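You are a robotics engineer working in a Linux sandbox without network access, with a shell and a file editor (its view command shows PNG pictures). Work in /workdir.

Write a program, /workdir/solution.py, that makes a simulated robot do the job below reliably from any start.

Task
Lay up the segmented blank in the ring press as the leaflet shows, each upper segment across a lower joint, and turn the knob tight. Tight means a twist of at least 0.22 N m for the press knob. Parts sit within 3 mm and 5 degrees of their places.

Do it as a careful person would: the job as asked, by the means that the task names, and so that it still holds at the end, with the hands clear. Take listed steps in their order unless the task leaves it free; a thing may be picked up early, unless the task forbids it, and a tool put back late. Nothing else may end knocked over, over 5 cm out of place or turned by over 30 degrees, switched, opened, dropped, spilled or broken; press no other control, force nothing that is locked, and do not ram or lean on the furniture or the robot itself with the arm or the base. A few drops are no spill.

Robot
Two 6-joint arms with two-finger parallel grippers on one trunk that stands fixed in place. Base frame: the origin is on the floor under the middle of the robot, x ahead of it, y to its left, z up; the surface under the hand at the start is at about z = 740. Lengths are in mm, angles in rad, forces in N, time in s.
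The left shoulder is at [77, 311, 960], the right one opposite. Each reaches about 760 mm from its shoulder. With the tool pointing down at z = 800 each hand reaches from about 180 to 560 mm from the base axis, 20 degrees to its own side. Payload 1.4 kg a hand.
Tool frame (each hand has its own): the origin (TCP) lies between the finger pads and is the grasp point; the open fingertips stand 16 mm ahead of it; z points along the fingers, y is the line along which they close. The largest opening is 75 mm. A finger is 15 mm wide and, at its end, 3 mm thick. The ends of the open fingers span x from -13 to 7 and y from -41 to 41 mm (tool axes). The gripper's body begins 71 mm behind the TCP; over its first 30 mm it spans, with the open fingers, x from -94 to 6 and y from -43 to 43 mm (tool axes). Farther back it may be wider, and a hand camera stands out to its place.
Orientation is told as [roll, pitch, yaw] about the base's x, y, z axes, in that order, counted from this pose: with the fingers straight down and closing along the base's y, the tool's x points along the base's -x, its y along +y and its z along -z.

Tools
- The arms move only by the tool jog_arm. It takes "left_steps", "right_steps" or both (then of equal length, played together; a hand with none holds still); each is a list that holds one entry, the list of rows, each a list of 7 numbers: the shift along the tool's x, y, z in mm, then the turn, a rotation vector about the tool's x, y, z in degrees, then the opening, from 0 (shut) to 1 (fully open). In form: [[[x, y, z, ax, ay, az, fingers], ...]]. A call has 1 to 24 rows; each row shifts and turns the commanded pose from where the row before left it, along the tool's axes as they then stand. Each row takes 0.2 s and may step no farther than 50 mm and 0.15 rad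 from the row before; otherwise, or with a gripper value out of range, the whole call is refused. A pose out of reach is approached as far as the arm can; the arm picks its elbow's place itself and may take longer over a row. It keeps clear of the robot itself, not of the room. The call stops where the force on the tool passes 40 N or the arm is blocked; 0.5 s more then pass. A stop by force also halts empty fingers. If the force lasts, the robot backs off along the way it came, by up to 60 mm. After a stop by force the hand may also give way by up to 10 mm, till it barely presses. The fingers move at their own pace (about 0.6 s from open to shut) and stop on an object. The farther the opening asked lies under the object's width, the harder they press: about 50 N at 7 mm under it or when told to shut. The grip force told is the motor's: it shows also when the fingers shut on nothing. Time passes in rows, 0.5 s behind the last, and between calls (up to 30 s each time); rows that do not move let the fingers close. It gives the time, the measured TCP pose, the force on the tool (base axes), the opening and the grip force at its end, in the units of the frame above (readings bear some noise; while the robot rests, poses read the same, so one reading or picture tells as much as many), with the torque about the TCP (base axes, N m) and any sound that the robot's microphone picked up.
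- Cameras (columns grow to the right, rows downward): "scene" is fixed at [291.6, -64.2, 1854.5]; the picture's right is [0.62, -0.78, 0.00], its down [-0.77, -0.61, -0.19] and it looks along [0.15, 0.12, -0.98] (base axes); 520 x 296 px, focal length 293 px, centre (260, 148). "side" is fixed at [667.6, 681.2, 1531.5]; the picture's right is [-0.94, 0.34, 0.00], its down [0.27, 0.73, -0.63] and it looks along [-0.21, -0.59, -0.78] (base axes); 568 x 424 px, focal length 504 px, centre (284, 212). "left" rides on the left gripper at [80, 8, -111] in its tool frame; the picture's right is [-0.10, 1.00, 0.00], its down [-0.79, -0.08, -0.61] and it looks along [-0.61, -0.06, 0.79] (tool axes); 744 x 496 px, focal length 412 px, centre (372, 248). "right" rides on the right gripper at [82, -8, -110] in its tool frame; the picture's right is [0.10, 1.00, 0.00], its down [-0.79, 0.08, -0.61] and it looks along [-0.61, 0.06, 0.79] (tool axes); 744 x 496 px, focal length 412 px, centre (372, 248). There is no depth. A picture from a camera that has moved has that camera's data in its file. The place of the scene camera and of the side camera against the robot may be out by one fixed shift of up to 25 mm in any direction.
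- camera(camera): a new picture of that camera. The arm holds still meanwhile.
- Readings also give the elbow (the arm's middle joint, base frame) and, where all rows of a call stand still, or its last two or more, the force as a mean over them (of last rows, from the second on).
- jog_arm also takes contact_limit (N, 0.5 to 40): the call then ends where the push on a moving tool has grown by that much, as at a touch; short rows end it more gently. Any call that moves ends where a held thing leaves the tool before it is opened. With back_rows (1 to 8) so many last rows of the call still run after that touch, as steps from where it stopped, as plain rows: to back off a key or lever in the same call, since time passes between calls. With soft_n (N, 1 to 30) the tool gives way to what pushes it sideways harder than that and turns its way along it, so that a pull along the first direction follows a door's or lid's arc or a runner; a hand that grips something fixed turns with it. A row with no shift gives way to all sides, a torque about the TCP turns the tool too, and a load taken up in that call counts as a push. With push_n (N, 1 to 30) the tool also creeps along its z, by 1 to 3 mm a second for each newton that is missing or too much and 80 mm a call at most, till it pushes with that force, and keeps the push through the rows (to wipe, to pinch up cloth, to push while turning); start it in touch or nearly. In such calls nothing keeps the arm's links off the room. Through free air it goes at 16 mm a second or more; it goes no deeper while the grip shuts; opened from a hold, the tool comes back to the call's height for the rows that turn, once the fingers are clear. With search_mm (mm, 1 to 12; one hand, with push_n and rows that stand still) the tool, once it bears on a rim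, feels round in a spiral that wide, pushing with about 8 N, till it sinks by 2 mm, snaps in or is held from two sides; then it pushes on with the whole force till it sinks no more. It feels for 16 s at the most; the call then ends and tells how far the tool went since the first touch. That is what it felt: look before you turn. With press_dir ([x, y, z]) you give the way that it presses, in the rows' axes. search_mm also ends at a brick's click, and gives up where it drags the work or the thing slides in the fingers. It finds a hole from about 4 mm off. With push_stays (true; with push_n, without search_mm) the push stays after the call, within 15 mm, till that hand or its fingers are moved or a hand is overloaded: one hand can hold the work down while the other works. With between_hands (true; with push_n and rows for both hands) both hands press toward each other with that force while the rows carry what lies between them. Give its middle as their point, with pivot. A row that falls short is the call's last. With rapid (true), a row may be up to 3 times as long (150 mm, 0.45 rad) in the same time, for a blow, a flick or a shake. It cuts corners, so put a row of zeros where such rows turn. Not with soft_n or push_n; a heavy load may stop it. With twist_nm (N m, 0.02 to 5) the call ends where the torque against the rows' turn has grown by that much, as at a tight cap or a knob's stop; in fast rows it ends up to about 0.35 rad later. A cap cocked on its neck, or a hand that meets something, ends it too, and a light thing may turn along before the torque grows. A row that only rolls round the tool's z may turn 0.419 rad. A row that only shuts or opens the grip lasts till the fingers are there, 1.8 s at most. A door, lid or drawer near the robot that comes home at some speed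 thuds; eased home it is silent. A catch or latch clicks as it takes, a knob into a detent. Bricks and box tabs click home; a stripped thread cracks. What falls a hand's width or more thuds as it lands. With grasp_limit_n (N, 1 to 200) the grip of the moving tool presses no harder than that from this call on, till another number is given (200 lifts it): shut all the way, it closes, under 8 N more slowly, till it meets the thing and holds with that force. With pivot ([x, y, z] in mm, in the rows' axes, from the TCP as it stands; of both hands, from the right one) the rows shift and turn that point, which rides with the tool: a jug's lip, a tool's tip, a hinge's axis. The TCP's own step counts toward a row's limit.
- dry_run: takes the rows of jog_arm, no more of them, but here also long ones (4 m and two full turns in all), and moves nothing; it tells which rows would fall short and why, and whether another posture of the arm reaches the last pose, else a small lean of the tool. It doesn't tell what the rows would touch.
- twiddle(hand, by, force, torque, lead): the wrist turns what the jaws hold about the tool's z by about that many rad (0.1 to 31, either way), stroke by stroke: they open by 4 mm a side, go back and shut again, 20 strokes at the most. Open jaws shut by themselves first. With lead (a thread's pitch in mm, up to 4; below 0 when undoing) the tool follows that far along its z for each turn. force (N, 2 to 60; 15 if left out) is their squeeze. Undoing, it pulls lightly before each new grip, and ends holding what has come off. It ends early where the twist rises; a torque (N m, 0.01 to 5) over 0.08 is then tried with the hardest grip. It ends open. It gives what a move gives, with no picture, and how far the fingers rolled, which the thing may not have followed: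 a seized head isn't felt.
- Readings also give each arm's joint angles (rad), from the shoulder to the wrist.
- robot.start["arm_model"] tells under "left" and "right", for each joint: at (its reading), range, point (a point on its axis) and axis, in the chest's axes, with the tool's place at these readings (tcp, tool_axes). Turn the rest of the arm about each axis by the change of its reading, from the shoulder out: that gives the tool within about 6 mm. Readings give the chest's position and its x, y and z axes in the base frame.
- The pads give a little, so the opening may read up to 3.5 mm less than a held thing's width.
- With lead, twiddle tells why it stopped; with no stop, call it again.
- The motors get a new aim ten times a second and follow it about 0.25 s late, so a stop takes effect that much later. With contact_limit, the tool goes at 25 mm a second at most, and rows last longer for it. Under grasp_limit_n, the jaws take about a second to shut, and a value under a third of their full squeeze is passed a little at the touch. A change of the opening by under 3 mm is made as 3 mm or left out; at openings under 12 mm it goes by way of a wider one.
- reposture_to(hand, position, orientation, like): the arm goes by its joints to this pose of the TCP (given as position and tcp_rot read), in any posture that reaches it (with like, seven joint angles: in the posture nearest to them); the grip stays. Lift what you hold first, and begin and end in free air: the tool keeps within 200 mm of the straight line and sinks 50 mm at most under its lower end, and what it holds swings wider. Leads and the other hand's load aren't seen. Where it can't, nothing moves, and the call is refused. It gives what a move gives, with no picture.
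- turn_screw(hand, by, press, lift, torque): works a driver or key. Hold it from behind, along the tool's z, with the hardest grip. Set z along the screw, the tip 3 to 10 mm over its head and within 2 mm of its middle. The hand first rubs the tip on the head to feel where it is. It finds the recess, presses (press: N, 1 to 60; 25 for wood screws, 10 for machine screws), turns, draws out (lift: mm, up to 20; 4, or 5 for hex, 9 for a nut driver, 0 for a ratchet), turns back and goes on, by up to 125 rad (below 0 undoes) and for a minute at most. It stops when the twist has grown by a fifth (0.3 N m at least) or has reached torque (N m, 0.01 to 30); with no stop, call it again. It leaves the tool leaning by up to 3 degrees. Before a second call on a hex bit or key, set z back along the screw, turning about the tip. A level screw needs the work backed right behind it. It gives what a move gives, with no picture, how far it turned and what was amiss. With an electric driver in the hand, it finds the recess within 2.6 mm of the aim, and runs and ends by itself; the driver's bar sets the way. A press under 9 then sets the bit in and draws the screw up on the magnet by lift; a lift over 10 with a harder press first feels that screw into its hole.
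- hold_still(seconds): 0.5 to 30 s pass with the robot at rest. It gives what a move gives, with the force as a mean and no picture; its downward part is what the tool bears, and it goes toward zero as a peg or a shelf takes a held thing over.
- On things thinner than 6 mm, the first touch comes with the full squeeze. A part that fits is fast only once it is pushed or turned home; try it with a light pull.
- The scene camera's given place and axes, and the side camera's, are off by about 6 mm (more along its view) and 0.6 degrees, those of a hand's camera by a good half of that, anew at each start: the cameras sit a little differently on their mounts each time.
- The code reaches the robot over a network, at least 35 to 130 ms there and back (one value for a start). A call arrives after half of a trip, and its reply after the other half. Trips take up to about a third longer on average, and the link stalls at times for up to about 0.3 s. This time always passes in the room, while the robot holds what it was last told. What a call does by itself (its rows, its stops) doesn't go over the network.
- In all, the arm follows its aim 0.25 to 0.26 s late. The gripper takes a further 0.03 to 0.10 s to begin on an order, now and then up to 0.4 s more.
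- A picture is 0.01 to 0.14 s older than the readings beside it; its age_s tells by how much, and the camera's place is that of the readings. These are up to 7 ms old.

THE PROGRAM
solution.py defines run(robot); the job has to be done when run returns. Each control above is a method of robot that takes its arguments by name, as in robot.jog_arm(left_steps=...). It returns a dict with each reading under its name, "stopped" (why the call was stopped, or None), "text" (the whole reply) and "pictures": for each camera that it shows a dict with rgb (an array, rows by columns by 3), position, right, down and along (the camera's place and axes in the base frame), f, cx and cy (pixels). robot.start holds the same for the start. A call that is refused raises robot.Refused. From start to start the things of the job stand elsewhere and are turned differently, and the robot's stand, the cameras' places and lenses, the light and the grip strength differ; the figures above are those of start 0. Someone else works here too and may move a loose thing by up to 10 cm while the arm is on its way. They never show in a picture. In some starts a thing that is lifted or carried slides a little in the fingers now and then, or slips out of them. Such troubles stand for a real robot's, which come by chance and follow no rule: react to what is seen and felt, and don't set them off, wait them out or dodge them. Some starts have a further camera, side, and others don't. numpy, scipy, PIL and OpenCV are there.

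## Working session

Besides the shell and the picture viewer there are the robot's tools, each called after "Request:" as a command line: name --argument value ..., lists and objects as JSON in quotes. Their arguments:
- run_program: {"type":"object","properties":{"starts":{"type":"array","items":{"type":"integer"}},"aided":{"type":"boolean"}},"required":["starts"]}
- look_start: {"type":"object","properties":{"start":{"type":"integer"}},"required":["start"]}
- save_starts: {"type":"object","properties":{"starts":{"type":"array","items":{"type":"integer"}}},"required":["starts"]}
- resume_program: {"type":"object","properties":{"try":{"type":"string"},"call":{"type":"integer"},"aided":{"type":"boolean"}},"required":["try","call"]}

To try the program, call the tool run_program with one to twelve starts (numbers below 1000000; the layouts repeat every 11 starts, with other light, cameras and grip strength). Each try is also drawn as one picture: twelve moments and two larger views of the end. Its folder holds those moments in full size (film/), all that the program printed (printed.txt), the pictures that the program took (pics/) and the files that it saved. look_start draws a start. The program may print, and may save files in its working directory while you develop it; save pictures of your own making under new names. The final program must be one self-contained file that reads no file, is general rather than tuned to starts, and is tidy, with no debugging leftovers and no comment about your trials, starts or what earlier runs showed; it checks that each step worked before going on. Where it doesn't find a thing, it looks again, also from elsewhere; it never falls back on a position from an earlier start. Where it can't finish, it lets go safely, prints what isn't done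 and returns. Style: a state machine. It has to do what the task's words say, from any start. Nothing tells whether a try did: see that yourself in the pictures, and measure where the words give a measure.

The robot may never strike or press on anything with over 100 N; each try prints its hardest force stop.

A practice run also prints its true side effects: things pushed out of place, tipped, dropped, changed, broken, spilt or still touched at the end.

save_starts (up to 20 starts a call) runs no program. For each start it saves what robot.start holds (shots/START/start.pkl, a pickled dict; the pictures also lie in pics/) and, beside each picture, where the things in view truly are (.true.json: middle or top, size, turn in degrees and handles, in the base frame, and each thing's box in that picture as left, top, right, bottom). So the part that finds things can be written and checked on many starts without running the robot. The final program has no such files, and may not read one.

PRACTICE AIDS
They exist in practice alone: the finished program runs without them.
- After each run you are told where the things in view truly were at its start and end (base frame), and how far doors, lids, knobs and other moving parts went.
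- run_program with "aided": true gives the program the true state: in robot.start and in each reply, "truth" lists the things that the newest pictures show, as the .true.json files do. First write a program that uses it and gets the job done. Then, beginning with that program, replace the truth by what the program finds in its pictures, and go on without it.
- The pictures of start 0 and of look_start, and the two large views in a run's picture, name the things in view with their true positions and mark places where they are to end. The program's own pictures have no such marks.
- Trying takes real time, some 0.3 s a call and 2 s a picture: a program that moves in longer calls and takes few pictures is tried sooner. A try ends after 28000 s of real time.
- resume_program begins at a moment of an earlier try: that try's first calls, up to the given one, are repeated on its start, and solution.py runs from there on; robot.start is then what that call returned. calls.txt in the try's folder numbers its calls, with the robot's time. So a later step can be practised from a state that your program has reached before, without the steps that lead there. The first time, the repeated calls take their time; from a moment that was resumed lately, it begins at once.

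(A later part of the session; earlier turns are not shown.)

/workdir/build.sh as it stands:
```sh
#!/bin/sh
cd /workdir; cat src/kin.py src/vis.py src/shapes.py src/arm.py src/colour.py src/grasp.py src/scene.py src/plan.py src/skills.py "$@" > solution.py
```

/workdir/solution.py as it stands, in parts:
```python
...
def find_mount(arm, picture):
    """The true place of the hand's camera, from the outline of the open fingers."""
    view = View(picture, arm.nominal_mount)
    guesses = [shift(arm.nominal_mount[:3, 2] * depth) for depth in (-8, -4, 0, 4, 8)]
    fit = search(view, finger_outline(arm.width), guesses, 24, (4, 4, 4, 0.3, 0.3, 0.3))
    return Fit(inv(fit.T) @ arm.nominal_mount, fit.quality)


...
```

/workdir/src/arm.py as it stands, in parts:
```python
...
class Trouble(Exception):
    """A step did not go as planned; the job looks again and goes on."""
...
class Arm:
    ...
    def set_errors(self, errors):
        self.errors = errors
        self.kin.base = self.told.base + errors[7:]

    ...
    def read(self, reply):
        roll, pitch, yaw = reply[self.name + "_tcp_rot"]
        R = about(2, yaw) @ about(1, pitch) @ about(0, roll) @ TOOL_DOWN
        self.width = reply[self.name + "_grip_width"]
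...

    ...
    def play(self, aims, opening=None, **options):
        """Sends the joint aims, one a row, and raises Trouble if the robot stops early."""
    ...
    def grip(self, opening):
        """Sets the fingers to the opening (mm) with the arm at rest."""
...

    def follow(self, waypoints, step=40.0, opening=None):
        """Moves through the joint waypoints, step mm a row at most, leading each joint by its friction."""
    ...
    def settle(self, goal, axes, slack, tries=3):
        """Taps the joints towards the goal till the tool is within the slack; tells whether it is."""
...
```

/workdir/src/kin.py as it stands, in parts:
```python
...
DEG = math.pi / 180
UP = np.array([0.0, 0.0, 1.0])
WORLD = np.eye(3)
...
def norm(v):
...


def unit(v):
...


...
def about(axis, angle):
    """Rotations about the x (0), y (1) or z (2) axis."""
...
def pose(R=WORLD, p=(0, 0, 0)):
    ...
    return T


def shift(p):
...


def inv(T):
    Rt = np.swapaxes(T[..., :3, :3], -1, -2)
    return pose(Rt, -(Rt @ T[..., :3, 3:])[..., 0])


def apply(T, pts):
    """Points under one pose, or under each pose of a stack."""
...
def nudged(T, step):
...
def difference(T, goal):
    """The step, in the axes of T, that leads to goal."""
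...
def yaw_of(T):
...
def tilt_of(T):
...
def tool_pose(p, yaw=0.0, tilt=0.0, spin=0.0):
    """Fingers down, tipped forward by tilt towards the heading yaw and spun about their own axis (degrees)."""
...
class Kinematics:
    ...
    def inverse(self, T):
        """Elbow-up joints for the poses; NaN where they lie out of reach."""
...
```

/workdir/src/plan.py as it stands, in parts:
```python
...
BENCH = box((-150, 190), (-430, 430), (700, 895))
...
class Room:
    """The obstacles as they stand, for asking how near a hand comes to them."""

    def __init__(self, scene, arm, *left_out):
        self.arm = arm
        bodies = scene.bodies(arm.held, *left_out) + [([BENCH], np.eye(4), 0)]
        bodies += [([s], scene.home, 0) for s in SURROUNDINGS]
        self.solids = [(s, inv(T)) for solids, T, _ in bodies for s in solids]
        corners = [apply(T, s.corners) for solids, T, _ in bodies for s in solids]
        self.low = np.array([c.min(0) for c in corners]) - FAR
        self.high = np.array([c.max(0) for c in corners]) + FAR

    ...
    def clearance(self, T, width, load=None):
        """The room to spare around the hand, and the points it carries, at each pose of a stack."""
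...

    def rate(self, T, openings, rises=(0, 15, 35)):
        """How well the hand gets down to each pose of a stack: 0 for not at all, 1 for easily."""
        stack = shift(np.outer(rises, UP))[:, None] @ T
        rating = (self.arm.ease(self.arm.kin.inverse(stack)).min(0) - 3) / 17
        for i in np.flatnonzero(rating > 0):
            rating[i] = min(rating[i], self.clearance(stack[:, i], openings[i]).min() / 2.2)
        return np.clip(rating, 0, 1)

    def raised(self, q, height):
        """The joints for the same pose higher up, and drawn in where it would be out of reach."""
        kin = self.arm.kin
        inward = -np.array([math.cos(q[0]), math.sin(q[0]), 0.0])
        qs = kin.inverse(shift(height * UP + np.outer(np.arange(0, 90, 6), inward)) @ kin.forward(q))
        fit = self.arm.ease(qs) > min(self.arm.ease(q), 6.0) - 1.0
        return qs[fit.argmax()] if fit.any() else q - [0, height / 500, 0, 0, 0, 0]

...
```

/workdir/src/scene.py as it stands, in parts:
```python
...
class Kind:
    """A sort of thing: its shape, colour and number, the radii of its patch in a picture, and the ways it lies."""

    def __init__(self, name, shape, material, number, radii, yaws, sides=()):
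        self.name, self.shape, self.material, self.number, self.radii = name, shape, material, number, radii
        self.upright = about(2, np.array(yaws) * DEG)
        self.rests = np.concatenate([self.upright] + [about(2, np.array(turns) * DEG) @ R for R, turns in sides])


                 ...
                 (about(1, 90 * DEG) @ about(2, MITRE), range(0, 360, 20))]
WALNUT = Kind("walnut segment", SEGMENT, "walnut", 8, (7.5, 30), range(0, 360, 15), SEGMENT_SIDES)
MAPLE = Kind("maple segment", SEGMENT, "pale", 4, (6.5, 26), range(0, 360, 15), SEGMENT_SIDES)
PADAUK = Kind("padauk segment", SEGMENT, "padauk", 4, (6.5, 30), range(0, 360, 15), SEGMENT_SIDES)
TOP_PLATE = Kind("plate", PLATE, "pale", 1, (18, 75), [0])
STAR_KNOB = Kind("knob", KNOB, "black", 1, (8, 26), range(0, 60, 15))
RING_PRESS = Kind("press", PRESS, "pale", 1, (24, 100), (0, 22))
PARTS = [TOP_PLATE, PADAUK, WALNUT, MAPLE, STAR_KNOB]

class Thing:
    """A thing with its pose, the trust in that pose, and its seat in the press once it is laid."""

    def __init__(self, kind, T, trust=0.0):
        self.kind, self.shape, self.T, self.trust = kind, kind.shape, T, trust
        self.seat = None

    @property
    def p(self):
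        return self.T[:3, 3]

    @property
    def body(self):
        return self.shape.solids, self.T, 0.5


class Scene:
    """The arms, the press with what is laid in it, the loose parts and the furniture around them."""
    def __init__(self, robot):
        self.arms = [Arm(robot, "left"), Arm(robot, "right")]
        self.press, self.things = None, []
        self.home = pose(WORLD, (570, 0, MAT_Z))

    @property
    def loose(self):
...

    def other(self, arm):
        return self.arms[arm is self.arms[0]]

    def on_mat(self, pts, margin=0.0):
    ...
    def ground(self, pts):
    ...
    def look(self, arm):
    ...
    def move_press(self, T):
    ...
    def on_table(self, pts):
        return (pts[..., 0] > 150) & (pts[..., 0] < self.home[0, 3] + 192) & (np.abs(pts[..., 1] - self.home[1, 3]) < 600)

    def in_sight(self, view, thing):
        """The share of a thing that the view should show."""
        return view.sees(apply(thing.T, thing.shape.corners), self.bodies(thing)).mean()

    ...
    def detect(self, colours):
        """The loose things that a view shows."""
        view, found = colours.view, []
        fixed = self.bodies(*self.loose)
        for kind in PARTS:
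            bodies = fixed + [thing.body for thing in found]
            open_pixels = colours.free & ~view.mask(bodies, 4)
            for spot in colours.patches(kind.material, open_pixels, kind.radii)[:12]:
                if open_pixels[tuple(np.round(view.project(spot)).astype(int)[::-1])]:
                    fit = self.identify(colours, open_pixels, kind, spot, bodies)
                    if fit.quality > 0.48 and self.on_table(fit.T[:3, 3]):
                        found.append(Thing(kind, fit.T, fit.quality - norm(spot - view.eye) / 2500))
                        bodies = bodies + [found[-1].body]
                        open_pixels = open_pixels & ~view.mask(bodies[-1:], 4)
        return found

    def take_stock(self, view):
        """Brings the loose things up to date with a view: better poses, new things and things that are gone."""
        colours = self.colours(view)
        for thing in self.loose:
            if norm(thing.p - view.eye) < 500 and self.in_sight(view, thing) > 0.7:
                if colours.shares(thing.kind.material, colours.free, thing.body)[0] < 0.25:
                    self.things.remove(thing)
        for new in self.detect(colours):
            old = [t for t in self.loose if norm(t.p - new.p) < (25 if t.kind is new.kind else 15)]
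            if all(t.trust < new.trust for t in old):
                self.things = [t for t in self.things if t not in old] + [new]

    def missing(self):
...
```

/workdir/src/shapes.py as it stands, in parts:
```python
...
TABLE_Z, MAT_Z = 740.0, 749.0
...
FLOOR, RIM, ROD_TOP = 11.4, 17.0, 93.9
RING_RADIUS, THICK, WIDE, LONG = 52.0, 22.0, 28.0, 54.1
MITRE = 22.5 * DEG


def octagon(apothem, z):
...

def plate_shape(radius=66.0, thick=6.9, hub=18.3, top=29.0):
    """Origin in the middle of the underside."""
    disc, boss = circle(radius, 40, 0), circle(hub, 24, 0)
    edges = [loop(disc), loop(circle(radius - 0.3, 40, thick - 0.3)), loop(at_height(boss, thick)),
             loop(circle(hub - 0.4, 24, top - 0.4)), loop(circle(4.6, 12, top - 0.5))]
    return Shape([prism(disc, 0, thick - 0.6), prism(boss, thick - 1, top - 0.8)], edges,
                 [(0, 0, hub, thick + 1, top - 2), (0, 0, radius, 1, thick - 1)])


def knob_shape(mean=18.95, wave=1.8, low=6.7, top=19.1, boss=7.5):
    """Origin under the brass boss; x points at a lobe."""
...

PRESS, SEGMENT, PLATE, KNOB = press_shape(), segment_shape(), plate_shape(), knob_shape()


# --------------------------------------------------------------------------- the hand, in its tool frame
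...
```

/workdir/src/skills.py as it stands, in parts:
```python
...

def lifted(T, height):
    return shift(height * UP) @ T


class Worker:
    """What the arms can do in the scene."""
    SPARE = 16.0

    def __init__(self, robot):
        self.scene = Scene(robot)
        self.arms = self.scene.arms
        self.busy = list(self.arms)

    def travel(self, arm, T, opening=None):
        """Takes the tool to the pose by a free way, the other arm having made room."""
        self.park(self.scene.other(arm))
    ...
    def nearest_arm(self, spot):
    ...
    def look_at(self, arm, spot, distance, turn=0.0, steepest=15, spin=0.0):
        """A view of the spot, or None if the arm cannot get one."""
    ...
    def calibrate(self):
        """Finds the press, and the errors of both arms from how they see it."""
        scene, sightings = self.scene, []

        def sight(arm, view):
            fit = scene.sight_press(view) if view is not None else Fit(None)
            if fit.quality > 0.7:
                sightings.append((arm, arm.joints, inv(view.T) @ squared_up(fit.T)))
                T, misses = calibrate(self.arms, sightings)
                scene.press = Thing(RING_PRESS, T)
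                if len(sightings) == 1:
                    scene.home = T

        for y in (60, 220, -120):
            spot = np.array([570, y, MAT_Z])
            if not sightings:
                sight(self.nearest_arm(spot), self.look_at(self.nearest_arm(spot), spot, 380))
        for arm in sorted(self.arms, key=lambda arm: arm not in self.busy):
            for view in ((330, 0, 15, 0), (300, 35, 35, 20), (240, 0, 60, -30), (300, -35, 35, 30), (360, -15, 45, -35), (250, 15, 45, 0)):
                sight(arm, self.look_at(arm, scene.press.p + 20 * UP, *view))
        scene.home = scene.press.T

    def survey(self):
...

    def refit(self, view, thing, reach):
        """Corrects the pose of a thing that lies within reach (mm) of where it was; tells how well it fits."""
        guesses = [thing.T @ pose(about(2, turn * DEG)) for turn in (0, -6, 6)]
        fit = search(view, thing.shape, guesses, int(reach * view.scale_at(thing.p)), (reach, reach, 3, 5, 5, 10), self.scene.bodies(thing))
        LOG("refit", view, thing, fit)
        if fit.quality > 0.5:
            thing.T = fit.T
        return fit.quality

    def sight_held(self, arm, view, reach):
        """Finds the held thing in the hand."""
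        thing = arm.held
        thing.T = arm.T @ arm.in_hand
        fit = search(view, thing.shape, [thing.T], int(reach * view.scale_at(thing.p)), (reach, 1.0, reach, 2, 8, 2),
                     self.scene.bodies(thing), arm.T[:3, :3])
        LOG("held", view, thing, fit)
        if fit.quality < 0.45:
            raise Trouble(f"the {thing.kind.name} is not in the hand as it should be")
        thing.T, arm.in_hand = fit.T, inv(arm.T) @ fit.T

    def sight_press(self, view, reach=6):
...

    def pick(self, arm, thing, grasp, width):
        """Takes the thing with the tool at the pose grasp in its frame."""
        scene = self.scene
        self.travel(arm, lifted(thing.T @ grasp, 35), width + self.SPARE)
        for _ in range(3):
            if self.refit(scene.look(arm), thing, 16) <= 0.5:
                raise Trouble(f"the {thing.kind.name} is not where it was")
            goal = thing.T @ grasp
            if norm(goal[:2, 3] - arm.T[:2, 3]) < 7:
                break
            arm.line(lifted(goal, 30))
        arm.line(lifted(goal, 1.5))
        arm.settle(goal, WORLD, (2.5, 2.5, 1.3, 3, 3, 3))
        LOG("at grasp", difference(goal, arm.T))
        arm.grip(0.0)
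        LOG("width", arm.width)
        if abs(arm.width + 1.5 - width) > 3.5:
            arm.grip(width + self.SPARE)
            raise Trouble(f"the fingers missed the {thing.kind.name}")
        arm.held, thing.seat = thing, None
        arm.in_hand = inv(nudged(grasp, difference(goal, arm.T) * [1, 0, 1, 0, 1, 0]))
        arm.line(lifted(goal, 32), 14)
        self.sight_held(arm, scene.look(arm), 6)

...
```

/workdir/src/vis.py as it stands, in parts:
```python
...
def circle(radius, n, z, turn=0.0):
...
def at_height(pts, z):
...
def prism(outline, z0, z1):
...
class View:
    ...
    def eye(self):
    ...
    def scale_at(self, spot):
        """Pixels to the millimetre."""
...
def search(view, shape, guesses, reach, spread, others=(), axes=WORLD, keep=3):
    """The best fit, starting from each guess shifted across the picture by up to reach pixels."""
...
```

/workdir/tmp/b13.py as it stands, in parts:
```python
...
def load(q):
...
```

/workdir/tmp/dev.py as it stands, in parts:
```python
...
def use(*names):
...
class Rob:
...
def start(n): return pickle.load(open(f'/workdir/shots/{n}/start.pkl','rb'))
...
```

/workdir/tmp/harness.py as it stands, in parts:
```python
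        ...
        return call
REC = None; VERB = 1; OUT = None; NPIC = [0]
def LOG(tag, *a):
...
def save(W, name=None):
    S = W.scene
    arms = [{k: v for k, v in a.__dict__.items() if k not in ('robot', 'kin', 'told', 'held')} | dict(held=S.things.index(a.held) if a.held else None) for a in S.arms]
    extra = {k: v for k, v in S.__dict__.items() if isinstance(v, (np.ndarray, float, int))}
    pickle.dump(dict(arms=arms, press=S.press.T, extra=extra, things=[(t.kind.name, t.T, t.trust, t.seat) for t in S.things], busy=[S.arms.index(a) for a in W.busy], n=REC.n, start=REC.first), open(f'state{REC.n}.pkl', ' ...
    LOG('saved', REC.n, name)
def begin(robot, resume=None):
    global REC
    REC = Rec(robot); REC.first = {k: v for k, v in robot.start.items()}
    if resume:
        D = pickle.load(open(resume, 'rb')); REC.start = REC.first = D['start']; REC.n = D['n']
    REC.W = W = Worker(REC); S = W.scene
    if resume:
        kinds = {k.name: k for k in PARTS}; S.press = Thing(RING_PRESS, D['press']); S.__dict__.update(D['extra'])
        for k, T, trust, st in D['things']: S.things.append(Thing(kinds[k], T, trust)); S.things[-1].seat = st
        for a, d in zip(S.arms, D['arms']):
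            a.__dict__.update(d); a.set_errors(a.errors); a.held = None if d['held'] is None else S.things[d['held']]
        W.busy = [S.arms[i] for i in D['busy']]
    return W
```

```bash
cd /workdir && cat > src/grasp.py <<'E'


# --------------------------------------------------------------------------- ways to hold things

SPARE = 16.0
TILTS = (-30, -20, -10, 0, 10, 20, 27, 33, 39, 45)


class Grasps:
    """Tool poses in a thing's frame, each with the thing's width between the fingers and a merit.

    A hold is (centre, height of the fingertips, heading, width, merit); the tool may be tilted in each.
    """

    def __init__(self, holds):
        entries = [(self.tool_at(centre, tips, heading, tilt), width, merit - abs(tilt - 15) / 150)
                   for centre, tips, heading, width, merit in holds for tilt in TILTS]
        self.T, self.width, self.merit = (np.array(column) for column in zip(*entries))
        self.opening = self.width + SPARE

    @staticmethod
    def tool_at(centre, tips, heading, tilt):
        T = tool_pose((0, 0, 0), heading, tilt)
        pad, corners = apply(T, (0, 0, 9)), apply(T, [(-6.5, 0, 16), (6.5, 0, 16)])
        return shift((centre[0] - pad[0], centre[1] - pad[1], tips - corners[:, 2].min())) @ T


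SEGMENT_GRASPS = Grasps([((0, 0), -3, heading, WIDE, 1.0) for heading in (0, 180)] +
                        [((-3.95 * end, 4.43), -3, heading * end, 50.0, 0.7) for end in (1, -1) for heading in (67.5, -112.5)])
PLATE_GRASPS = Grasps([((0, 0), 13, heading, 36.6, 1.0) for heading in range(0, 360, 15)])
KNOB_GRASPS = Grasps([((0, 0), 5, heading, 38.0, 1.0) for heading in range(0, 360, 60)])
ROD_GRASPS = Grasps([((0, 0), tips, heading, 8.0, 1 - tips / 200) for tips in (24, 42, 64) for heading in range(0, 360, 20)])
E
python - <<'E'
s=open('/workdir/src/scene.py').read()
s=s.replace('''    """A sort of thing: its shape, colour and number, the radii of its patch in a picture, and the ways it lies."""

    def __init__(self, name, shape, material, number, radii, yaws, sides=()):
        self.name, self.shape, self.material, self.number, self.radii = name, shape, material, number, radii
''','''    """A sort of thing: shape, grasps, colour, number, the radii of its patch in a picture, and the ways it lies."""

    def __init__(self, name, shape, grasps, material, number, radii, yaws, sides=()):
        self.name, self.shape, self.grasps = name, shape, grasps
        self.material, self.number, self.radii = material, number, radii
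''')
s=s.replace('SEGMENT, "','SEGMENT, SEGMENT_GRASPS, "').replace('PLATE, "pale"','PLATE, PLATE_GRASPS, "pale"').replace('KNOB, "black"','KNOB, KNOB_GRASPS, "black"').replace('PRESS, "pale"','PRESS, ROD_GRASPS, "pale"')
s=s.replace('''

class Thing:''','''

class Seat:
    """The place of a part in the press's frame; layers count from the trough up."""

    def __init__(self, kind, layer, degrees=0.0):
        self.kind, self.layer = kind, layer
        if kind.shape is SEGMENT:
            self.T = pose(about(2, degrees * DEG)) @ pose(about(2, -90 * DEG), (RING_RADIUS, 0, FLOOR + THICK * (layer + 0.5)))
        else:
            self.T = shift((FLOOR + 2 * THICK + PLATE_TOP * (layer - 2)) * UP)

    def near(self, along=0.0, out=0.0, up=0.0, tip=0.0, end=0.0):
        """A pose beside the seat, with the outer edge raised by tip and the right end lowered by end (degrees)."""
        return self.T @ pose(about(0, tip * DEG) @ about(1, end * DEG), (along, out, up))

    def adjoins(self, other):
        return other is not self and other.layer == self.layer and norm(other.T[:3, 3] - self.T[:3, 3]) < 45


# The leaflet's steps; angles count anticlockwise from the side of the press that is farthest from the robot.
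LEAFLET = [[Seat(WALNUT, 0, 0)], [Seat(WALNUT, 0, a) for a in (45, 90, 135)],
           [Seat(WALNUT, 0, a) for a in (180, 225, 270, 315)],
           [Seat(MAPLE, 1, 22.5 + a) for a in (0, 90, 180, 270)],
           [Seat(PADAUK, 1, 67.5 + a) for a in (0, 90, 180, 270)],
           [Seat(TOP_PLATE, 2)], [Seat(STAR_KNOB, 3)]]


class Thing:''')
s=s.replace('''        self.seat = None

''','''        self.seat = None
        self.failures = 0

''',1)
s=s.replace('''        self.home = pose(WORLD, (570, 0, MAT_Z))
''','''        self.home = pose(WORLD, (570, 0, MAT_Z))
        self.given = self.home
''')
s=s.replace('''    def other(self, arm):''','''    def open_seats(self, seats):
        taken = [t.seat for t in self.things]
        return [seat for seat in seats if seat not in taken]

    def other(self, arm):''')
s=s.replace('''        return (pts[..., 0] > 150) & (pts[..., 0] < self.home[0, 3] + 192) & (np.abs(pts[..., 1] - self.home[1, 3]) < 600)
''','''        x, y = pts[..., 0] - self.home[0, 3], np.abs(pts[..., 1] - self.home[1, 3])
        return (x > -380) & (x < 192) & (y < 600)
''')
s=s.replace('''                    if fit.quality > 0.48 and self.on_table(fit.T[:3, 3]):''','''                    if fit.quality > 0.48 and self.on_table(fit.T[:3, 3]) and not self.on_boards(fit.T[:3, 3]):''')
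s=s.replace('''    def in_sight(self''','''    def on_boards(self, spot):
        return spot[0] > self.home[0, 3] - 75 and abs(spot[1] - self.home[1, 3]) > 452

    def in_sight(self''')
s=s.replace('''                self.things = [t for t in self.things if t not in old] + [new]
''','''                new.failures = max([t.failures for t in old], default=0)
                self.things = [t for t in self.things if t not in old] + [new]
        for kind in PARTS:
            while sum(t.kind is kind for t in self.things) > kind.number:
                self.things.remove(min((t for t in self.loose if t.kind is kind), key=lambda t: t.trust))
''')
open('/workdir/src/scene.py','w').write(s)
s=open('/workdir/src/shapes.py').read()
s=s.replace("MITRE = 22.5 * DEG\n","PLATE_TOP = 29.0\nMITRE = 22.5 * DEG\n").replace("top=29.0","top=PLATE_TOP")
s=s.replace("plate_shape(), knob_shape()\n","plate_shape(), knob_shape()\nFULL_PRESS = PRESS.solids + [prism(octagon(68.0, 0), FLOOR, FLOOR + 2 * THICK)]\n")
open('/workdir/src/shapes.py','w').write(s)
s=open('/workdir/src/plan.py').read()
s=s.replace('''    def __init__(self, scene, arm, *left_out):
        self.arm = arm
        bodies = scene.bodies(arm.held, *left_out) + [([BENCH], np.eye(4), 0)]
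''','''    def __init__(self, scene, arm, left_out=(), added=()):
        self.arm = arm
        bodies = scene.bodies(arm.held, *left_out) + list(added) + [([BENCH], np.eye(4), 0)]
''')
i=s.index('    def rate(self');j=s.index('    def raised')
s=s[:i]+'''    def reach(self, T):
        """How well the arm reaches the poses and the air above them: 0 for not at all, 1 for easily."""
        ease = np.minimum(*(self.arm.ease(self.arm.kin.inverse(lifted(T, height))) for height in (0, 35)))
        return np.clip((ease - 3) / 17, 0, 1)

    def space(self, T, opening):
        """How freely the open hand comes down to the pose: 0 for not at all, 1 for easily."""
        return np.clip(self.clearance(np.array([lifted(T, height) for height in (0, 15, 35)]), opening).min() / 2.2, 0, 1)

    def rate(self, T, grasps):
        """For each grasp, how well it takes a thing at the pose."""
        tools = T @ grasps.T
        rating = self.reach(tools)
        for i in np.flatnonzero(rating):
            rating[i] = min(rating[i], self.space(tools[i], grasps.opening[i]))
        return rating

'''+s[j:]
open('/workdir/src/plan.py','w').write(s)
s=open('/workdir/src/kin.py').read()
s=s.replace('''def inv(T):''','''def lifted(T, height):
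    return shift(height * UP) @ T


def inv(T):''')
open('/workdir/src/kin.py','w').write(s)
E
cat > src/choose.py <<'E'


# --------------------------------------------------------------------------- choosing how to do a step

def best_checked(scores, check, most=400):
    """The index of the best score, and that score, once each is multiplied by its costly check."""
    best = (None, 0.0)
    for i in np.argsort(-scores, axis=None)[:most]:
        if scores.flat[i] <= best[1]:
            break
        index = np.unravel_index(i, scores.shape)
        best = max(best, (index, scores.flat[i] * check(*index)), key=lambda entry: entry[1])
    return best


class Transfer:
    """A thing to be taken by an arm with a grasp, and either its seat or a pose on the table."""

    def __init__(self, thing, arm, grasp, seat=None, T=None):
        self.thing, self.arm, self.grasp, self.seat, self.T = thing, arm, grasp, seat, T


class Planner:
    """Finds arms, grasps and places that are within reach and clear of everything."""
    LEAST = 0.22

    def __init__(self, scene):
        self.scene, self.arms = scene, scene.arms

    def seat_ratings(self, arm, seat, press):
        """For each grasp, how well the arm lays a part with it, the press standing at that pose."""
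        scene, grasps = self.scene, seat.kind.grasps
        around = [(PRESS.solids, press, 0)] + [(t.shape.solids, press @ t.seat.T, 0) for t in scene.laid]
        room = Room(scene, arm, [scene.press, *scene.things], around)
        rating = room.rate(press @ seat.near(up=3), grasps)
        if seat.kind.shape is SEGMENT:
            tools = press @ seat.near(out=6, up=3) @ grasps.T
            rating = np.minimum(rating, room.reach(tools))
            for g in np.flatnonzero(rating):
                rating[g] = min(rating[g], room.space(tools[g], grasps.width[g]))
        return rating

    def direct(self, things, seats):
        """The easiest transfer of one of the things straight to one of the seats, or None."""
        grasps = seats[0].kind.grasps
        puts = np.array([[self.seat_ratings(arm, seat, self.scene.press.T) for seat in seats] for arm in self.arms])
        picks = np.array([[Room(self.scene, arm).rate(t.T, grasps) / (1 + t.failures) for t in things] for arm in self.arms])
        both = np.minimum(puts[:, None], picks[:, :, None])
        scores = np.where(both > self.LEAST, both * grasps.merit, 0.0)
        a, t, s, g = np.unravel_index(scores.argmax(), scores.shape)
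        return Transfer(things[t], self.arms[a], g, seat=seats[s]) if scores.any() else None

    def free_spots(self, thing, press):
        """Flat places with room for the thing and for fingers around it."""
        scene, radius = self.scene, thing.shape.radius
        spots = np.mgrid[300:650:22, -350:351:28, 0:1].reshape(3, -1).T + [0, scene.home[1, 3], 0]
        free = scene.on_mat(spots, radius + 6)
        if thing.kind.material != "pale":
            free |= ~scene.on_mat(spots, -radius - 14)
        keep_off = [(T[:3, 3], 125) for T in (scene.press.T, press)]
        for centre, room in keep_off + [(t.p, t.shape.radius + 12) for t in scene.loose if t is not thing]:
            free &= norm((spots - centre)[:, :2]) > radius + room
        spots = spots[free]
        return spots + np.outer(scene.ground(spots) - thing.shape.corners[:, 2].min(), UP)

    def staging(self, thing, seats, press, holder=None):
        """A transfer of the thing to a free spot from where it gets to one of the seats, or None."""
        scene, grasps = self.scene, thing.kind.grasps
        poses = pose(about(2, np.arange(0, 360, 15) * DEG)[:, None], self.free_spots(thing, press)).reshape(-1, 4, 4)
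        rooms = [Room(scene, arm, [thing], [(FULL_PRESS, press, 0)]) for arm in self.arms]
        onward = []
        for room in rooms:
            puts = np.max([self.seat_ratings(room.arm, seat, press) for seat in seats], 0) * grasps.merit
            onward += [(room, g, np.minimum(room.reach(poses @ grasps.T[g]), puts[g])) for g in np.argsort(-puts)[:10]]
        onward_ratings = np.array([rating for _, _, rating in onward])
        if holder is not None:
            firsts = [(rooms[self.arms.index(holder)], None, inv(holder.in_hand), holder.width + SPARE, 1.0)]
        else:
            firsts = []
            for room in rooms:
                picks = Room(scene, room.arm).rate(thing.T, grasps) * grasps.merit
                firsts += [(room, g, grasps.T[g], grasps.opening[g], picks[g]) for g in np.argsort(-picks)[:4] if picks[g] > 0.1]
        if not firsts or not len(poses):
            return None
        nearness = 1 - norm(poses[:, :3, 3] - thing.p) / 2500 - norm(poses[:, :3, 3] - press[:3, 3]) / 2500
        scores = np.array([room.reach(poses @ G) * rating for room, _, G, _, rating in firsts]) * nearness
        scores *= np.where(onward_ratings.max(0) > self.LEAST, onward_ratings.max(0), 0.0)

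        def check(i, n):
            room, _, G, opening, _ = firsts[i]
            then, g, _ = onward[onward_ratings[:, n].argmax()]
            return min(room.space(poses[n] @ G, opening), then.space(poses[n] @ grasps.T[g], grasps.opening[g]))

        index, score = best_checked(scores, check)
        return Transfer(thing, firsts[index[0]][0].arm, firsts[index[0]][1], T=poses[index[1]]) if score > 0.02 else None

    def handiness(self, thing, T):
        """How well the thing could be taken at that pose once the press is full."""
        grasps, best = thing.kind.grasps, 0.0
        for arm in self.arms:
            room = Room(self.scene, arm, [thing], [(FULL_PRESS, self.scene.press.T, 0)])
            tools = T @ grasps.T
            best = max(best, best_checked(room.reach(tools), lambda g: room.space(tools[g], grasps.opening[g]))[1])
        return best if T[2, 2] > 0.8 else 0.0

    def press_ease(self, poses):
        """For each pose of the press, how easily (degrees from the joints' limits) the hardest open seat is reached."""
        scene, grasps = self.scene, SEGMENT_GRASPS
        worst = np.full(len(poses), 30.0)
        for seat in scene.open_seats(sum(LEAFLET[:5], [])):
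            best = np.full(len(poses), -30.0)
            for arm in self.arms:
                room = Room(scene, arm, scene.things)
                tools = seat.near(out=3, up=3) @ grasps.T
                usable = (grasps.width == WIDE) | (seat is LEAFLET[0][0])
                usable[usable] = [room.clearance(scene.press.T @ tools[g:g + 1], grasps.opening[g])[0] > 1.5
                                  for g in np.flatnonzero(usable)]
                best = np.maximum(best, arm.ease(arm.kin.inverse(poses[:, None] @ tools[usable])).max(1))
            worst = np.minimum(worst, best)
        return worst

    def working_pose(self):
        """Where the press should stand: near the place it was given, and with every seat in reach."""
        given, turns = self.scene.given, np.array([0, -7, 7, -14, 14])
        for farthest in (41, 70, 100, 140):
            steps = np.concatenate([circle(farthest * share, 24, 0) for share in (0.6, 0.8, 1.0)])
            poses = pose(about(2, yaw_of(given) + turns * DEG)[:, None], given[:3, 3] + steps).reshape(-1, 4, 4)
            around = pose(about(2, np.array([-3, 3]) * DEG))
            ease = np.mean([self.press_ease(poses @ turn) for turn in around], 0)
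            scores = np.minimum(ease, 20) - np.repeat(np.abs(turns), len(steps)) / 7 - [len(self.blockers(T)) for T in poses]
            scores[~self.scene.on_mat(poses[:, :3, 3], 60)] = -90
            if ease[scores.argmax()] > 11:
                break
        return poses[scores.argmax()]

    def blockers(self, goal):
        """The loose things in the way of the press to the goal."""
        path = np.linspace(self.scene.press.p[:2], goal[:2, 3], 5)
        return [t for t in self.scene.loose if norm(apply(t.T, t.shape.corners)[:, None, :2] - path).min() < 103]

    def rod_grasp(self, goal):
        """The arm and the grasp with which the press is best drawn to the goal, or None."""
        scene, grasps = self.scene, ROD_GRASPS
        rooms = [Room(scene, arm) for arm in self.arms]
        scores = np.array([np.minimum(room.reach(scene.press.T @ grasps.T), room.reach(goal @ grasps.T)) for room in rooms])
        index, score = best_checked(scores * grasps.merit, lambda a, g: rooms[a].space(scene.press.T @ grasps.T[g], 30.0))
        return Transfer(scene.press, self.arms[index[0]], index[1], T=goal) if score > 0.05 else None

    def drag(self, thing):
        """An arm, a pose of its shut fingers on the thing's top and a pull that make the thing handier; or None."""
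        scene, upright = self.scene, thing.T[2, 2] > 0.8
        dots = apply(thing.T, thing.shape.dots)
        top = dots[dots[:, 2] > dots[:, 2].max() - 5]
        room = Room(scene, self.arms[0], [thing])
        if upright:
            pulls = np.concatenate([circle(length, 16, 0) for length in (35, 55, 80)])
            gains = np.array([self.handiness(thing, shift(pull) @ thing.T) for pull in pulls]) + 0.05
        else:
            pulls = np.outer((32, -32), unit(thing.T[:3, 2] * (1, 1, 0)))
            gains = 1.0 + 0.5 * scene.on_mat(thing.p + pulls, 15)
        high = at_height(dots, MAT_Z + 14)
        for i, pull in enumerate(pulls):
            gaps = room.gaps(high + np.linspace(0.2 * pull, pull, 6)[:, None])
            gains[i] *= np.clip(gaps.min() / 5, 0.05, 1) * (1 - norm(pull) / 300) * scene.on_table(thing.p + 1.5 * pull)
            gains[i] *= 1 - 0.2 * (unit(pull) @ unit(thing.p - min(self.arms, key=lambda a: norm(thing.p - a.kin.base)).kin.base))
        best = (0.0,)
        for i in np.argsort(-gains)[:6]:
            middle, way = top.mean(0), unit(pulls[i])
            back = min(((top - middle) @ -way).max() * 0.45, 10.0) if upright else -4.0
            tip = np.r_[(middle - back * way)[:2], top[:, 2].max()]
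            for arm in self.arms:
                room, line = Room(scene, arm, [thing]), math.degrees(math.atan2(*(tip - arm.kin.base)[1::-1]))
                ways = list(itertools.product((0, -20, 20, -40, 40), (0, 20, 35, 45, 52, 58, 64), (0, -45, 45, -90, 90, -105, 105)))
                T = np.array([tool_pose(tip, line + turn, tilt, spin) @ shift((0, 0, -16)) for turn, tilt, spin in ways])
                ends = shift(pulls[i]) @ T
                scores = np.min([room.reach(lifted(P, -12)) for P in (T, ends)], 0) * [1 - tilt / 300 for _, tilt, _ in ways]
                index, score = best_checked(scores, lambda n: min(room.space(lifted(P[n], -12), 0.0) for P in (T, ends)))
                if score * gains[i] > best[0]:
                    best = (score * gains[i], arm, T[index], pulls[i])
        return best[1:] or None
E
python - <<'E'
s=open('/workdir/src/skills.py').read()
s=s.replace('''def lifted(T, height):
    return shift(height * UP) @ T


''','').replace('    SPARE = 16.0\n','').replace('self.SPARE','SPARE')
s=s.replace("        scene.home = scene.press.T\n","        scene.home = scene.given = scene.press.T\n")
i=s.index('    def pick(self')
s=s[:i]+'''    def reach_down(self, arm, thing, G, opening):
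        """Brings the open fingers around the thing, to the pose G in its frame."""
        self.travel(arm, lifted(thing.T @ G, 35), opening)
        for _ in range(3):
            self.refit(self.scene.look(arm), thing, 16)
            if norm((thing.T @ G - arm.T)[:2, 3]) < 7:
                break
            arm.line(lifted(thing.T @ G, 30))
        goal = thing.T @ G
        arm.line(lifted(goal, 1.5))
        arm.settle(goal, WORLD, (2.5, 2.5, 1.3, 3, 3, 3))
        LOG("at grasp", difference(goal, arm.T))

    def pick(self, arm, thing, g):
        """Takes the thing with its grasp number g and lifts it."""
        G, width = thing.kind.grasps.T[g], thing.kind.grasps.width[g]
        self.reach_down(arm, thing, G, width + SPARE)
        arm.grip(0.0)
        LOG("width", arm.width)
        if abs(arm.width + 1.0 - width) > 3.5:
            raise Trouble(f"the fingers missed the {thing.kind.name}")
        arm.held, thing.seat = thing, None
        arm.in_hand = inv(nudged(G, difference(thing.T @ G, arm.T) * [1, 0, 1, 0, 1, 0]))
        arm.line(lifted(arm.T, 32), 14)
        self.sight_held(arm, self.scene.look(arm), 6)

    def let_go(self, arm):
        thing, arm.held = arm.held, None
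        thing.T = arm.T @ arm.in_hand
        arm.grip(arm.width + SPARE)

    def put_down(self, arm, T):
        """Sets the held thing down on the table at the pose."""
        thing = arm.held
        self.travel(arm, lifted(T @ inv(arm.in_hand), 30))
        self.sight_held(arm, self.scene.look(arm), 3)
        arm.line(lifted(T @ inv(arm.in_hand), -1.5))
        self.let_go(arm)
        thing.T = pose(about(2, yaw_of(thing.T)), (*thing.p[:2], T[2, 3]))
        arm.line(lifted(arm.T, 35), 14)

    def drag(self, thing, arm, T, pull):
        """Presses the shut fingers on the thing at the pose T and draws them along the pull."""
        before = thing.p
        self.travel(arm, lifted(T, 25), 0.0)
        self.refit(self.scene.look(arm), thing, 16)
        T = shift(thing.p - before) @ T
        arm.line(lifted(T, 6))
        path = [lifted(T, -12), shift(pull / 2) @ lifted(T, -12), shift(pull) @ lifted(T, -12), shift(pull) @ lifted(T, 35)]
        arm.follow(arm.kin.inverse(np.array(path)), 6)

    def draw_press(self, arm, g, goal):
        """Slides the press by its rod to the goal."""
        scene, G = self.scene, ROD_GRASPS.T[g]
        self.reach_down(arm, scene.press, G, 30.0)
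        arm.play([arm.q] * 6, 0.0, grasp_limit_n=25)
        LOG("width", arm.width)
        if not 3 < arm.width < 11:
            raise Trouble("the fingers missed the rod")
        hold, aim = inv(scene.press.T) @ arm.T, goal
        for _ in range(6):
            arm.line(aim @ hold, 6)
            guess = arm.T @ inv(hold)
            scene.move_press(pose(about(2, yaw_of(guess)), (*guess[:2, 3], MAT_Z)))
            self.sight_press(scene.look(arm), 14)
            miss = difference(scene.press.T, goal)
            LOG("DRAWN", miss)
            if norm(miss[:2]) < 4 and abs(miss[5]) < 2.5 * DEG:
                break
            aim = nudged(aim, 0.8 * miss * [1, 1, 0, 0, 0, 1])
        arm.play([arm.q] * 3, 30.0, grasp_limit_n=200)
        self.sight_press(scene.look(arm), 8)
        arm.line(lifted(arm.T, 35), 14)

    def tool_for(self, arm, T):
        """The pose of the tool that puts the held thing at the pose T in the press's frame."""
        return self.scene.press.T @ T @ inv(arm.in_hand)

    def hold_at(self, arm, T, slack, looks=4):
        """Brings the held thing to a pose in the press's frame, by sight; tells whether it is within the slack."""
        scene = self.scene
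        for left in range(looks, -1, -1):
            arm.held.T = arm.T @ arm.in_hand
            self.sight_press(scene.look(arm))
            arm.held.T = arm.T @ arm.in_hand
            goal, axes = self.tool_for(arm, T), (scene.press.T @ T)[:3, :3]
            misses = arm.misses(goal, axes, slack)
            LOG("hold", difference(scene.press.T @ T, arm.held.T), np.abs(misses).max())
            if np.abs(misses).max() < 1.15 or not left:
                return np.abs(misses).max() < 1.5
            if misses[2] > 1.4:
                arm.line(lifted(goal, 2), 7)
            arm.settle(goal, axes, slack)

    def sight_laid(self, view, thing):
        """Finds how a segment lies in its seat; returns its offset from the seat."""
        seat, press = thing.seat, self.scene.press.T
        leans = ((0, 0, 0, 0), (2, 3, 14, 0), (-2, 3, -14, 0), (0, 2.5, 0, -6), (0, 2.5, 0, 6), (2, 5.6, 0, 0))
        guesses = [press @ seat.near(along, *lean) for lean in leans[:1 if seat.layer else None] for along in (0, -3, 3)]
        fits = [search(view, SEGMENT, [T], 7, (3, 3, 3, 6, 6, 3), self.scene.bodies(thing)) for T in guesses + [thing.T]]
        fit = max(fits, key=lambda fit: fit.quality)
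        LOG("laid", view, thing, fit)
        if fit.quality < 0.4:
            raise Trouble(f"the {thing.kind.name} is not in its seat")
        thing.T = fit.T
        return difference(press @ seat.T, fit.T)

    @staticmethod
    def sits(offset):
        return norm(offset[:2]) < 2.3 and offset[2] < 1.3 and norm(offset[3:5]) < 3.5 * DEG and abs(offset[5]) < 3.2 * DEG

    def lay_segment(self, arm, seat):
        """Lays the held segment in its seat; it comes down outside its neighbours and goes in from there."""
        scene, thing = self.scene, arm.held
        neighbours = sum(seat.adjoins(t.seat) for t in scene.laid)
        up = 3.2 if seat.layer else 8.3
        out = 0.8 if seat.layer else 2.5 if neighbours == 2 else 0.4
        aside = 6.0 if neighbours else out
        self.travel(arm, self.tool_for(arm, seat.near(out=aside, up=38)))
        view = scene.look(arm)
        self.sight_held(arm, view, 3)
        self.sight_press(view, 12)
        if neighbours:
            arm.settle(self.tool_for(arm, seat.near(out=aside, up=34)), (scene.press.T @ seat.T)[:3, :3], (1.5, 3, 8, 3, 3, 2))
        arm.line(self.tool_for(arm, seat.near(out=aside, up=up + 2)), 8)
        self.hold_at(arm, seat.near(out=out, up=up), (0.7, 0.6 if out < 2 else 1.4, 1.6, 2.5, 1.5, 1.3))
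        LOG("rel", difference(scene.press.T @ seat.T, thing.T))
        G = inv(arm.in_hand)
        self.let_go(arm)
        thing.seat = seat
        view = scene.look(arm)
        self.sight_press(view)
        offset = self.sight_laid(view, thing)
        if not seat.layer and offset[3] > 8 * DEG and abs(offset[0]) < 1.8 and arm.width < WIDE + 20:
            LOG("push", offset)
            for T in (seat.near(out=-SPARE / 2 - 3, up=4), seat.near(up=7)):
                arm.line(scene.press.T @ T @ G, 5)
            view = scene.look(arm)
            self.sight_press(view)
            offset = self.sight_laid(view, thing)
        LOG("LAID", thing.kind.name[:3], offset, self.sits(offset))
        if not self.sits(offset):
            thing.seat = None
        arm.line(lifted(arm.T, 32), 14)

    def look_over(self, spot, forget=45.0):
        """Takes stock afresh of the things around the spot."""
        scene = self.scene
        arm = self.nearest_arm(spot)
        view = self.look_at(arm, spot, 270, steepest=25) or self.look_at(arm, spot, 360)
        if view is not None:
            scene.things = [t for t in scene.things if t not in scene.loose or norm((t.p - spot)[:2]) > forget]
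            scene.take_stock(view)
'''
i=s.index('    def refit');j=s.index('    def sight_held')
s=s[:i]+'''    def refit(self, view, thing, reach):
        """Corrects the pose of a thing that lies within reach (mm) of where it was."""
        if thing is self.scene.press:
            return self.sight_press(view, reach)
        guesses = [thing.T @ pose(about(2, turn * DEG)) for turn in (0, -6, 6)]
        fit = search(view, thing.shape, guesses, int(reach * view.scale_at(thing.p)), (reach, reach, 3, 5, 5, 10),
                     self.scene.bodies(thing))
        LOG("refit", view, thing, fit)
        if fit.quality < 0.5:
            raise Trouble(f"the {thing.kind.name} is not where it was")
        thing.T = fit.T

'''+s[j:]
open('/workdir/src/skills.py','w').write(s)
s=open('/workdir/tmp/harness.py').read()
s=s.replace("t.trust, t.seat) for","t.trust, SEATS.index(t.seat)) for").replace("S.things[-1].seat = st","S.things[-1].seat = SEATS[st]").replace("REC = None;","SEATS = [None] + sum(LEAFLET, [])\nREC = None;")
open('/workdir/tmp/harness.py','w').write(s)
E
sed -i 's#src/plan.py src/skills.py#src/plan.py src/choose.py src/skills.py#' build.sh
cat > tmp/off.py <<'E'
import sys;sys.path.insert(0,'/workdir/tmp')
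from dev import *
use('kin','vis','shapes','arm','colour','grasp','scene','plan','choose','skills')
def LOG(*a): pass
def survey(n):
    f=f'/workdir/tmp/scene{n}.pkl';L=pickle.load(open(f'/workdir/runs/012_start{n}/log.pkl','rb'));off,P=pickle.load(open(f'/workdir/tmp/off{n}.pkl','rb'))
    S=Scene(Rob(start(n)));A={a.name:a for a in S.arms}
    for a,o,m in zip(S.arms,off,L['mount']): a.set_errors(o);a.mount=m
    S.press=Thing(RING_PRESS,P);S.given=P;S.home=P if n!=2 else shift((-27,14,0))@P
    if os.path.exists(f):
        K={k.name:k for k in PARTS};S.things=[Thing(K[k],T,t) for k,T,t in pickle.load(open(f,'rb'))];return S
    for l in L['survey']:
        for a,j,w in zip(S.arms,l['joints'],l['w']): a.joints,a.width=j,w
        S.take_stock(S.view(A[l['arm']],l['pic']))
    pickle.dump([(t.kind.name,t.T,t.trust) for t in S.things],open(f,'wb'));return S
def nm(t): return '%s(%d,%d)'%(t.kind.name[:3],*t.p[:2])
E
cat > tmp/q6.py <<'E'
exec(open('/workdir/tmp/off.py').read())
for n in map(int,sys.argv[1:]):
    S=survey(n);PL=Planner(S);t=time.time();goal=PL.working_pose();t1=time.time()-t
    print(n,'missing',[k.name for k in S.missing()],'ease now',PL.press_ease(S.press.T[None]),'goal',(goal[:2,3]-S.press.p[:2]).round(),round(yaw_of(goal)/DEG),PL.press_ease(goal[None]),'%.1fs'%t1,[nm(b) for b in PL.blockers(goal)],end=' ')
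    for b in PL.blockers(goal):
        tr=PL.staging(b,[s for s in sum(LEAFLET,[]) if s.kind is b.kind],goal)
        if tr: b.T=tr.T
        else: print('NOSTAGE',nm(b),end=' ')
    r=PL.rod_grasp(goal);print(r and (r.arm.name,r.grasp));S.move_press(goal)
    for th in S.loose:
        h=PL.handiness(th,th.T)
        if h<.35:
            t=time.time();tr=PL.staging(th,[s for s in sum(LEAFLET,[]) if s.kind is th.kind],goal) if th.T[2,2]>.8 else None;d=None if tr else PL.drag(th)
            print('    ',nm(th),round(h,2),'stage' if tr else 'drag',(tr.arm.name,tr.grasp,tr.T[:2,3].round()) if tr else d and (d[0].name,d[2].round(),round(tilt_of(d[1])/DEG),d[0].ease(d[0].kin.inverse(d[1])).round()),'%.1fs'%(time.time()-t))
E
python tmp/q6.py 0 1 2 3 4 5 6 7 8 9 10
```

```text
0 missing [] ease now [-30.] goal [-41.   0.] 7 [17.17] 0.7s ['wal(412,-32)'] ('right', np.int64(27))
     pad(701,-87) 0.0 drag ('right', array([-51., -21.,   0.]), 52, np.float64(24.0)) 0.4s
     map(712,44) 0.0 drag ('left', array([-51.,  21.,   0.]), 58, np.float64(20.0)) 0.4s
     wal(379,95) 0.0 drag ('left', array([-30.,  12.,   0.]), 0, np.float64(39.0)) 0.0s
1 missing [] ease now [-30.] goal [-40. -11.] 8 [19.29] 0.7s ['wal(429,12)'] ('right', np.int64(26))
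     pad(703,-10) 0.0 drag ('right', array([-31., -74.,   0.]), 52, np.float64(15.0)) 0.7s
     map(700,69) 0.0 drag ('left', array([-51.,  21.,   0.]), 52, np.float64(20.0)) 0.4s
2 missing [] ease now [-30.] goal [-68. -18.] -13 [19.62] 1.3s ['pad(695,45)', 'wal(431,86)', 'wal(497,21)'] NOSTAGE pad(695,45) ('left', np.int64(176))
     pad(695,45) 0.0 drag ('left', array([-51., -21.,   0.]), 52, np.float64(19.0)) 0.6s
3 missing [] ease now [-30.] goal [-36. -20.] -14 [20.87] 0.7s [] ('left', np.int64(175))
     pad(548,-284) 0.0 drag ('right', array([-2., 32., -0.]), 0, np.float64(25.0)) 0.2s
     pad(698,48) 0.0 drag ('left', array([-57., -57.,   0.]), 52, np.float64(22.0)) 0.5s
4 missing [] ease now [-30.] goal [-36. -20.] -7 [21.56] 0.6s [] ('left', np.int64(175))
     pad(695,-13) 0.0 drag ('right', array([ -0., -80.,   0.]), 58, np.float64(20.0)) 0.8s
5 missing [] ease now [-30.] goal [-41.   0.] 0 [19.] 0.7s [] ('right', np.int64(26))
     pad(700,-125) 0.0 stage ('right', np.int64(19), array([ 454., -204.])) 0.1s
     pad(689,26) 0.0 drag ('left', array([-51.,  21.,   0.]), 52, np.float64(22.0)) 0.5s
6 missing [] ease now [-30.] goal [-41.   0.] 0 [17.61] 0.7s [] ('left', np.int64(166))
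     pla(732,-274) 0.0 drag ('right', array([-80.,   0.,   0.]), 52, np.float64(24.0)) 0.2s
     pad(708,44) 0.0 drag ('left', array([-31.,  74.,   0.]), 52, np.float64(16.0)) 0.6s
7 missing [] ease now [-30.] goal [-41.   0.] 0 [17.1] 0.7s [] ('right', np.int64(16))
     pad(711,-149) 0.0 drag ('right', array([-51., -21.,   0.]), 45, np.float64(23.0)) 0.3s
     map(700,56) 0.0 drag ('left', array([-51.,  21.,   0.]), 52, np.float64(22.0)) 0.4s
8 missing ['knob'] ease now [-30.] goal [-41.   0.] -6 [11.35] 0.7s ['wal(440,-5)'] ('right', np.int64(17))
     pla(723,-382) 0.18 drag ('right', array([-80.,   0.,   0.]), 45, np.float64(20.0)) 0.3s
     pad(741,-90) 0.0 drag ('right', array([-35.,   0.,   0.]), 52, np.float64(17.0)) 0.3s
     map(700,101) 0.0 drag ('left', array([-32.,  13.,   0.]), 45, np.float64(23.0)) 0.3s
     wal(459,381) 0.0 drag ('left', array([ -2., -32.,  -0.]), 0, np.float64(34.0)) 0.0s
9 missing [] ease now [-30.] goal [-41.   0.] 7 [13.83] 0.7s ['wal(426,24)'] ('left', np.int64(177))
     pad(696,-180) 0.3 stage ('right', np.int64(9), array([498., 156.])) 0.1s
     map(716,76) 0.0 drag ('left', array([-51.,  21.,   0.]), 52, np.float64(23.0)) 0.3s
10 missing [] ease now [-30.] goal [-40.  11.] 0 [16.36] 0.7s ['wal(419,26)', 'wal(444,100)'] ('left', np.int64(7))
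     pad(705,9) 0.0 drag ('left', array([-31., -74.,   0.]), 52, np.float64(18.0)) 0.6s
     map(695,94) 0.0 stage ('left', np.int64(29), array([586., 259.])) 0.1s
```

```bash
cd /workdir && python - <<'E'
s=open('/workdir/src/choose.py').read()
s=s.replace('''        return [t for t in self.scene.loose if norm(apply(t.T, t.shape.corners)[:, None, :2] - path).min() < 103]
''','''        gaps = [norm(apply(t.T, t.shape.corners)[:, None, :2] - path).min(0) for t in self.scene.loose]
        return [t for t, gap in zip(self.scene.loose, gaps) if gap.min() < min(103, gap[0] - 1)]
''')
open('/workdir/src/choose.py','w').write(s)
E
cat > src/job.py <<'E'


# --------------------------------------------------------------------------- the job

class Job:
    """The state machine: each state does its part and returns the next state, or None at the end."""
    MOST_TROUBLES = 30

    def __init__(self, worker):
        self.worker, self.scene = worker, worker.scene
        self.planner = Planner(self.scene)
        self.transfer, self.press_goal, self.spot = None, None, None
        self.troubles = 0

    def run(self, state):
        while state is not None:
            try:
                LOG("state", state.__name__)
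                state = state()
            except Trouble as trouble:
                LOG("TROUBLE", trouble)
                self.troubles += 1
                state = self.recover if self.troubles < self.MOST_TROUBLES else None

    def calibrate(self):
        self.worker.calibrate()
        return self.survey

    def survey(self):
        self.worker.survey()
        LOG("FOUND", len(self.scene.things), [k.name for k in self.scene.missing()])
        return self.choose

    def choose(self):
        """Decides what has to be done next."""
        save(self.worker)
        scene, planner = self.scene, self.planner
        seats = next(filter(None, map(scene.open_seats, LEAFLET[:5])), None)
        if seats is None:
            return None
        strays = [t for t in scene.loose if norm((t.p - scene.press.p)[:2]) < 90]
        if strays:
            return self.bring(strays[:1], seats)
        if self.press_goal is None and planner.press_ease(scene.press.T[None])[0] < 8:
            self.press_goal = planner.working_pose()
        if self.press_goal is not None:
            blockers = planner.blockers(self.press_goal)
            return self.shift_aside(blockers[0]) if blockers else self.draw_press
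        for thing in scene.loose:
            if planner.handiness(thing, thing.T) < 0.3:
                return self.shift_aside(thing)
        things = [t for t in scene.loose if t.kind is seats[0].kind]
        if not things:
            self.troubles += 5
            return self.survey if self.troubles < self.MOST_TROUBLES else None
        return self.bring(things, seats)

    def bring(self, things, seats):
        if things[0].kind is seats[0].kind:
            self.transfer = self.planner.direct(things, seats)
            if self.transfer is not None:
                return self.pick
        return self.shift_aside(min(things, key=lambda t: norm(t.p - self.scene.press.p)), seats)

    def shift_aside(self, thing, seats=()):
        """Has the thing put on a free spot, or dragged if it cannot be grasped."""
        scene = self.scene
        seats = [s for s in seats if s.kind is thing.kind] or next(
            step for step in map(scene.open_seats, LEAFLET) if step and step[0].kind is thing.kind)
        press = scene.press.T if self.press_goal is None else self.press_goal
        self.transfer = self.planner.staging(thing, seats, press) if thing.T[2, 2] > 0.8 else None
        if self.transfer is not None:
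            return self.pick
        self.transfer = Transfer(thing, None, None)
        return self.drag

    def pick(self):
        transfer = self.transfer
        self.spot = transfer.thing.p
        LOG("PICK", transfer.thing.kind.name[:3], transfer.thing.p[:2].round(), transfer.arm.name, transfer.grasp, SEATS.index(transfer.seat))
        self.worker.pick(transfer.arm, transfer.thing, transfer.grasp)
        return self.put_down if transfer.seat is None else self.lay

    def put_down(self):
        self.worker.put_down(self.transfer.arm, self.transfer.T)
        return self.choose

    def lay(self):
        self.worker.lay_segment(self.transfer.arm, self.transfer.seat)
        return self.choose

    def drag(self):
        thing = self.transfer.thing
        self.spot = thing.p
        plan = self.planner.drag(thing)
        if plan is None:
            raise Trouble(f"the {thing.kind.name} is out of reach")
        LOG("DRAG", thing.kind.name[:3], thing.p.round(), round(tilt_of(thing.T) / DEG), plan[0].name, plan[2].round(), round(tilt_of(plan[1]) / DEG))
        self.worker.drag(thing, *plan)
        self.worker.look_over(thing.p + plan[2] / 2, 20 + norm(plan[2]) / 2)
        for t in self.scene.loose:
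            if t.kind is thing.kind and norm(t.p - thing.p) < 110: LOG("  NOW", t.p - thing.p, round(tilt_of(t.T) / DEG))
        return self.choose

    def draw_press(self):
        transfer, self.press_goal = self.planner.rod_grasp(self.press_goal), None
        self.spot = self.scene.press.p
        if transfer is None:
            raise Trouble("the press is out of reach")
        self.worker.draw_press(transfer.arm, transfer.grasp, transfer.T)
        return self.choose

    def recover(self):
        for arm in self.scene.arms:
            if arm.held is not None:
                return None
            if arm in self.worker.busy:
                arm.grip(arm.width + SPARE)
                arm.line(lifted(arm.T, 30))
        self.worker.look_over(self.spot)
        return self.choose
E
cat > tmp/e11.py <<'E'
def run(robot):
    W = begin(robot); S = W.scene
    for a in S.arms: a.mount = find_mount(a, robot.start['pictures'][a.name]).T
    J = Job(W); J.MOST_TROUBLES = 6; J.run(J.calibrate)
E
sed -i 's#src/skills.py "#src/skills.py src/job.py "#' build.sh; ./build.sh tmp/harness.py tmp/e11.py; python -m pyflakes solution.py 2>/dev/null | head
```

```text
(no output)
```

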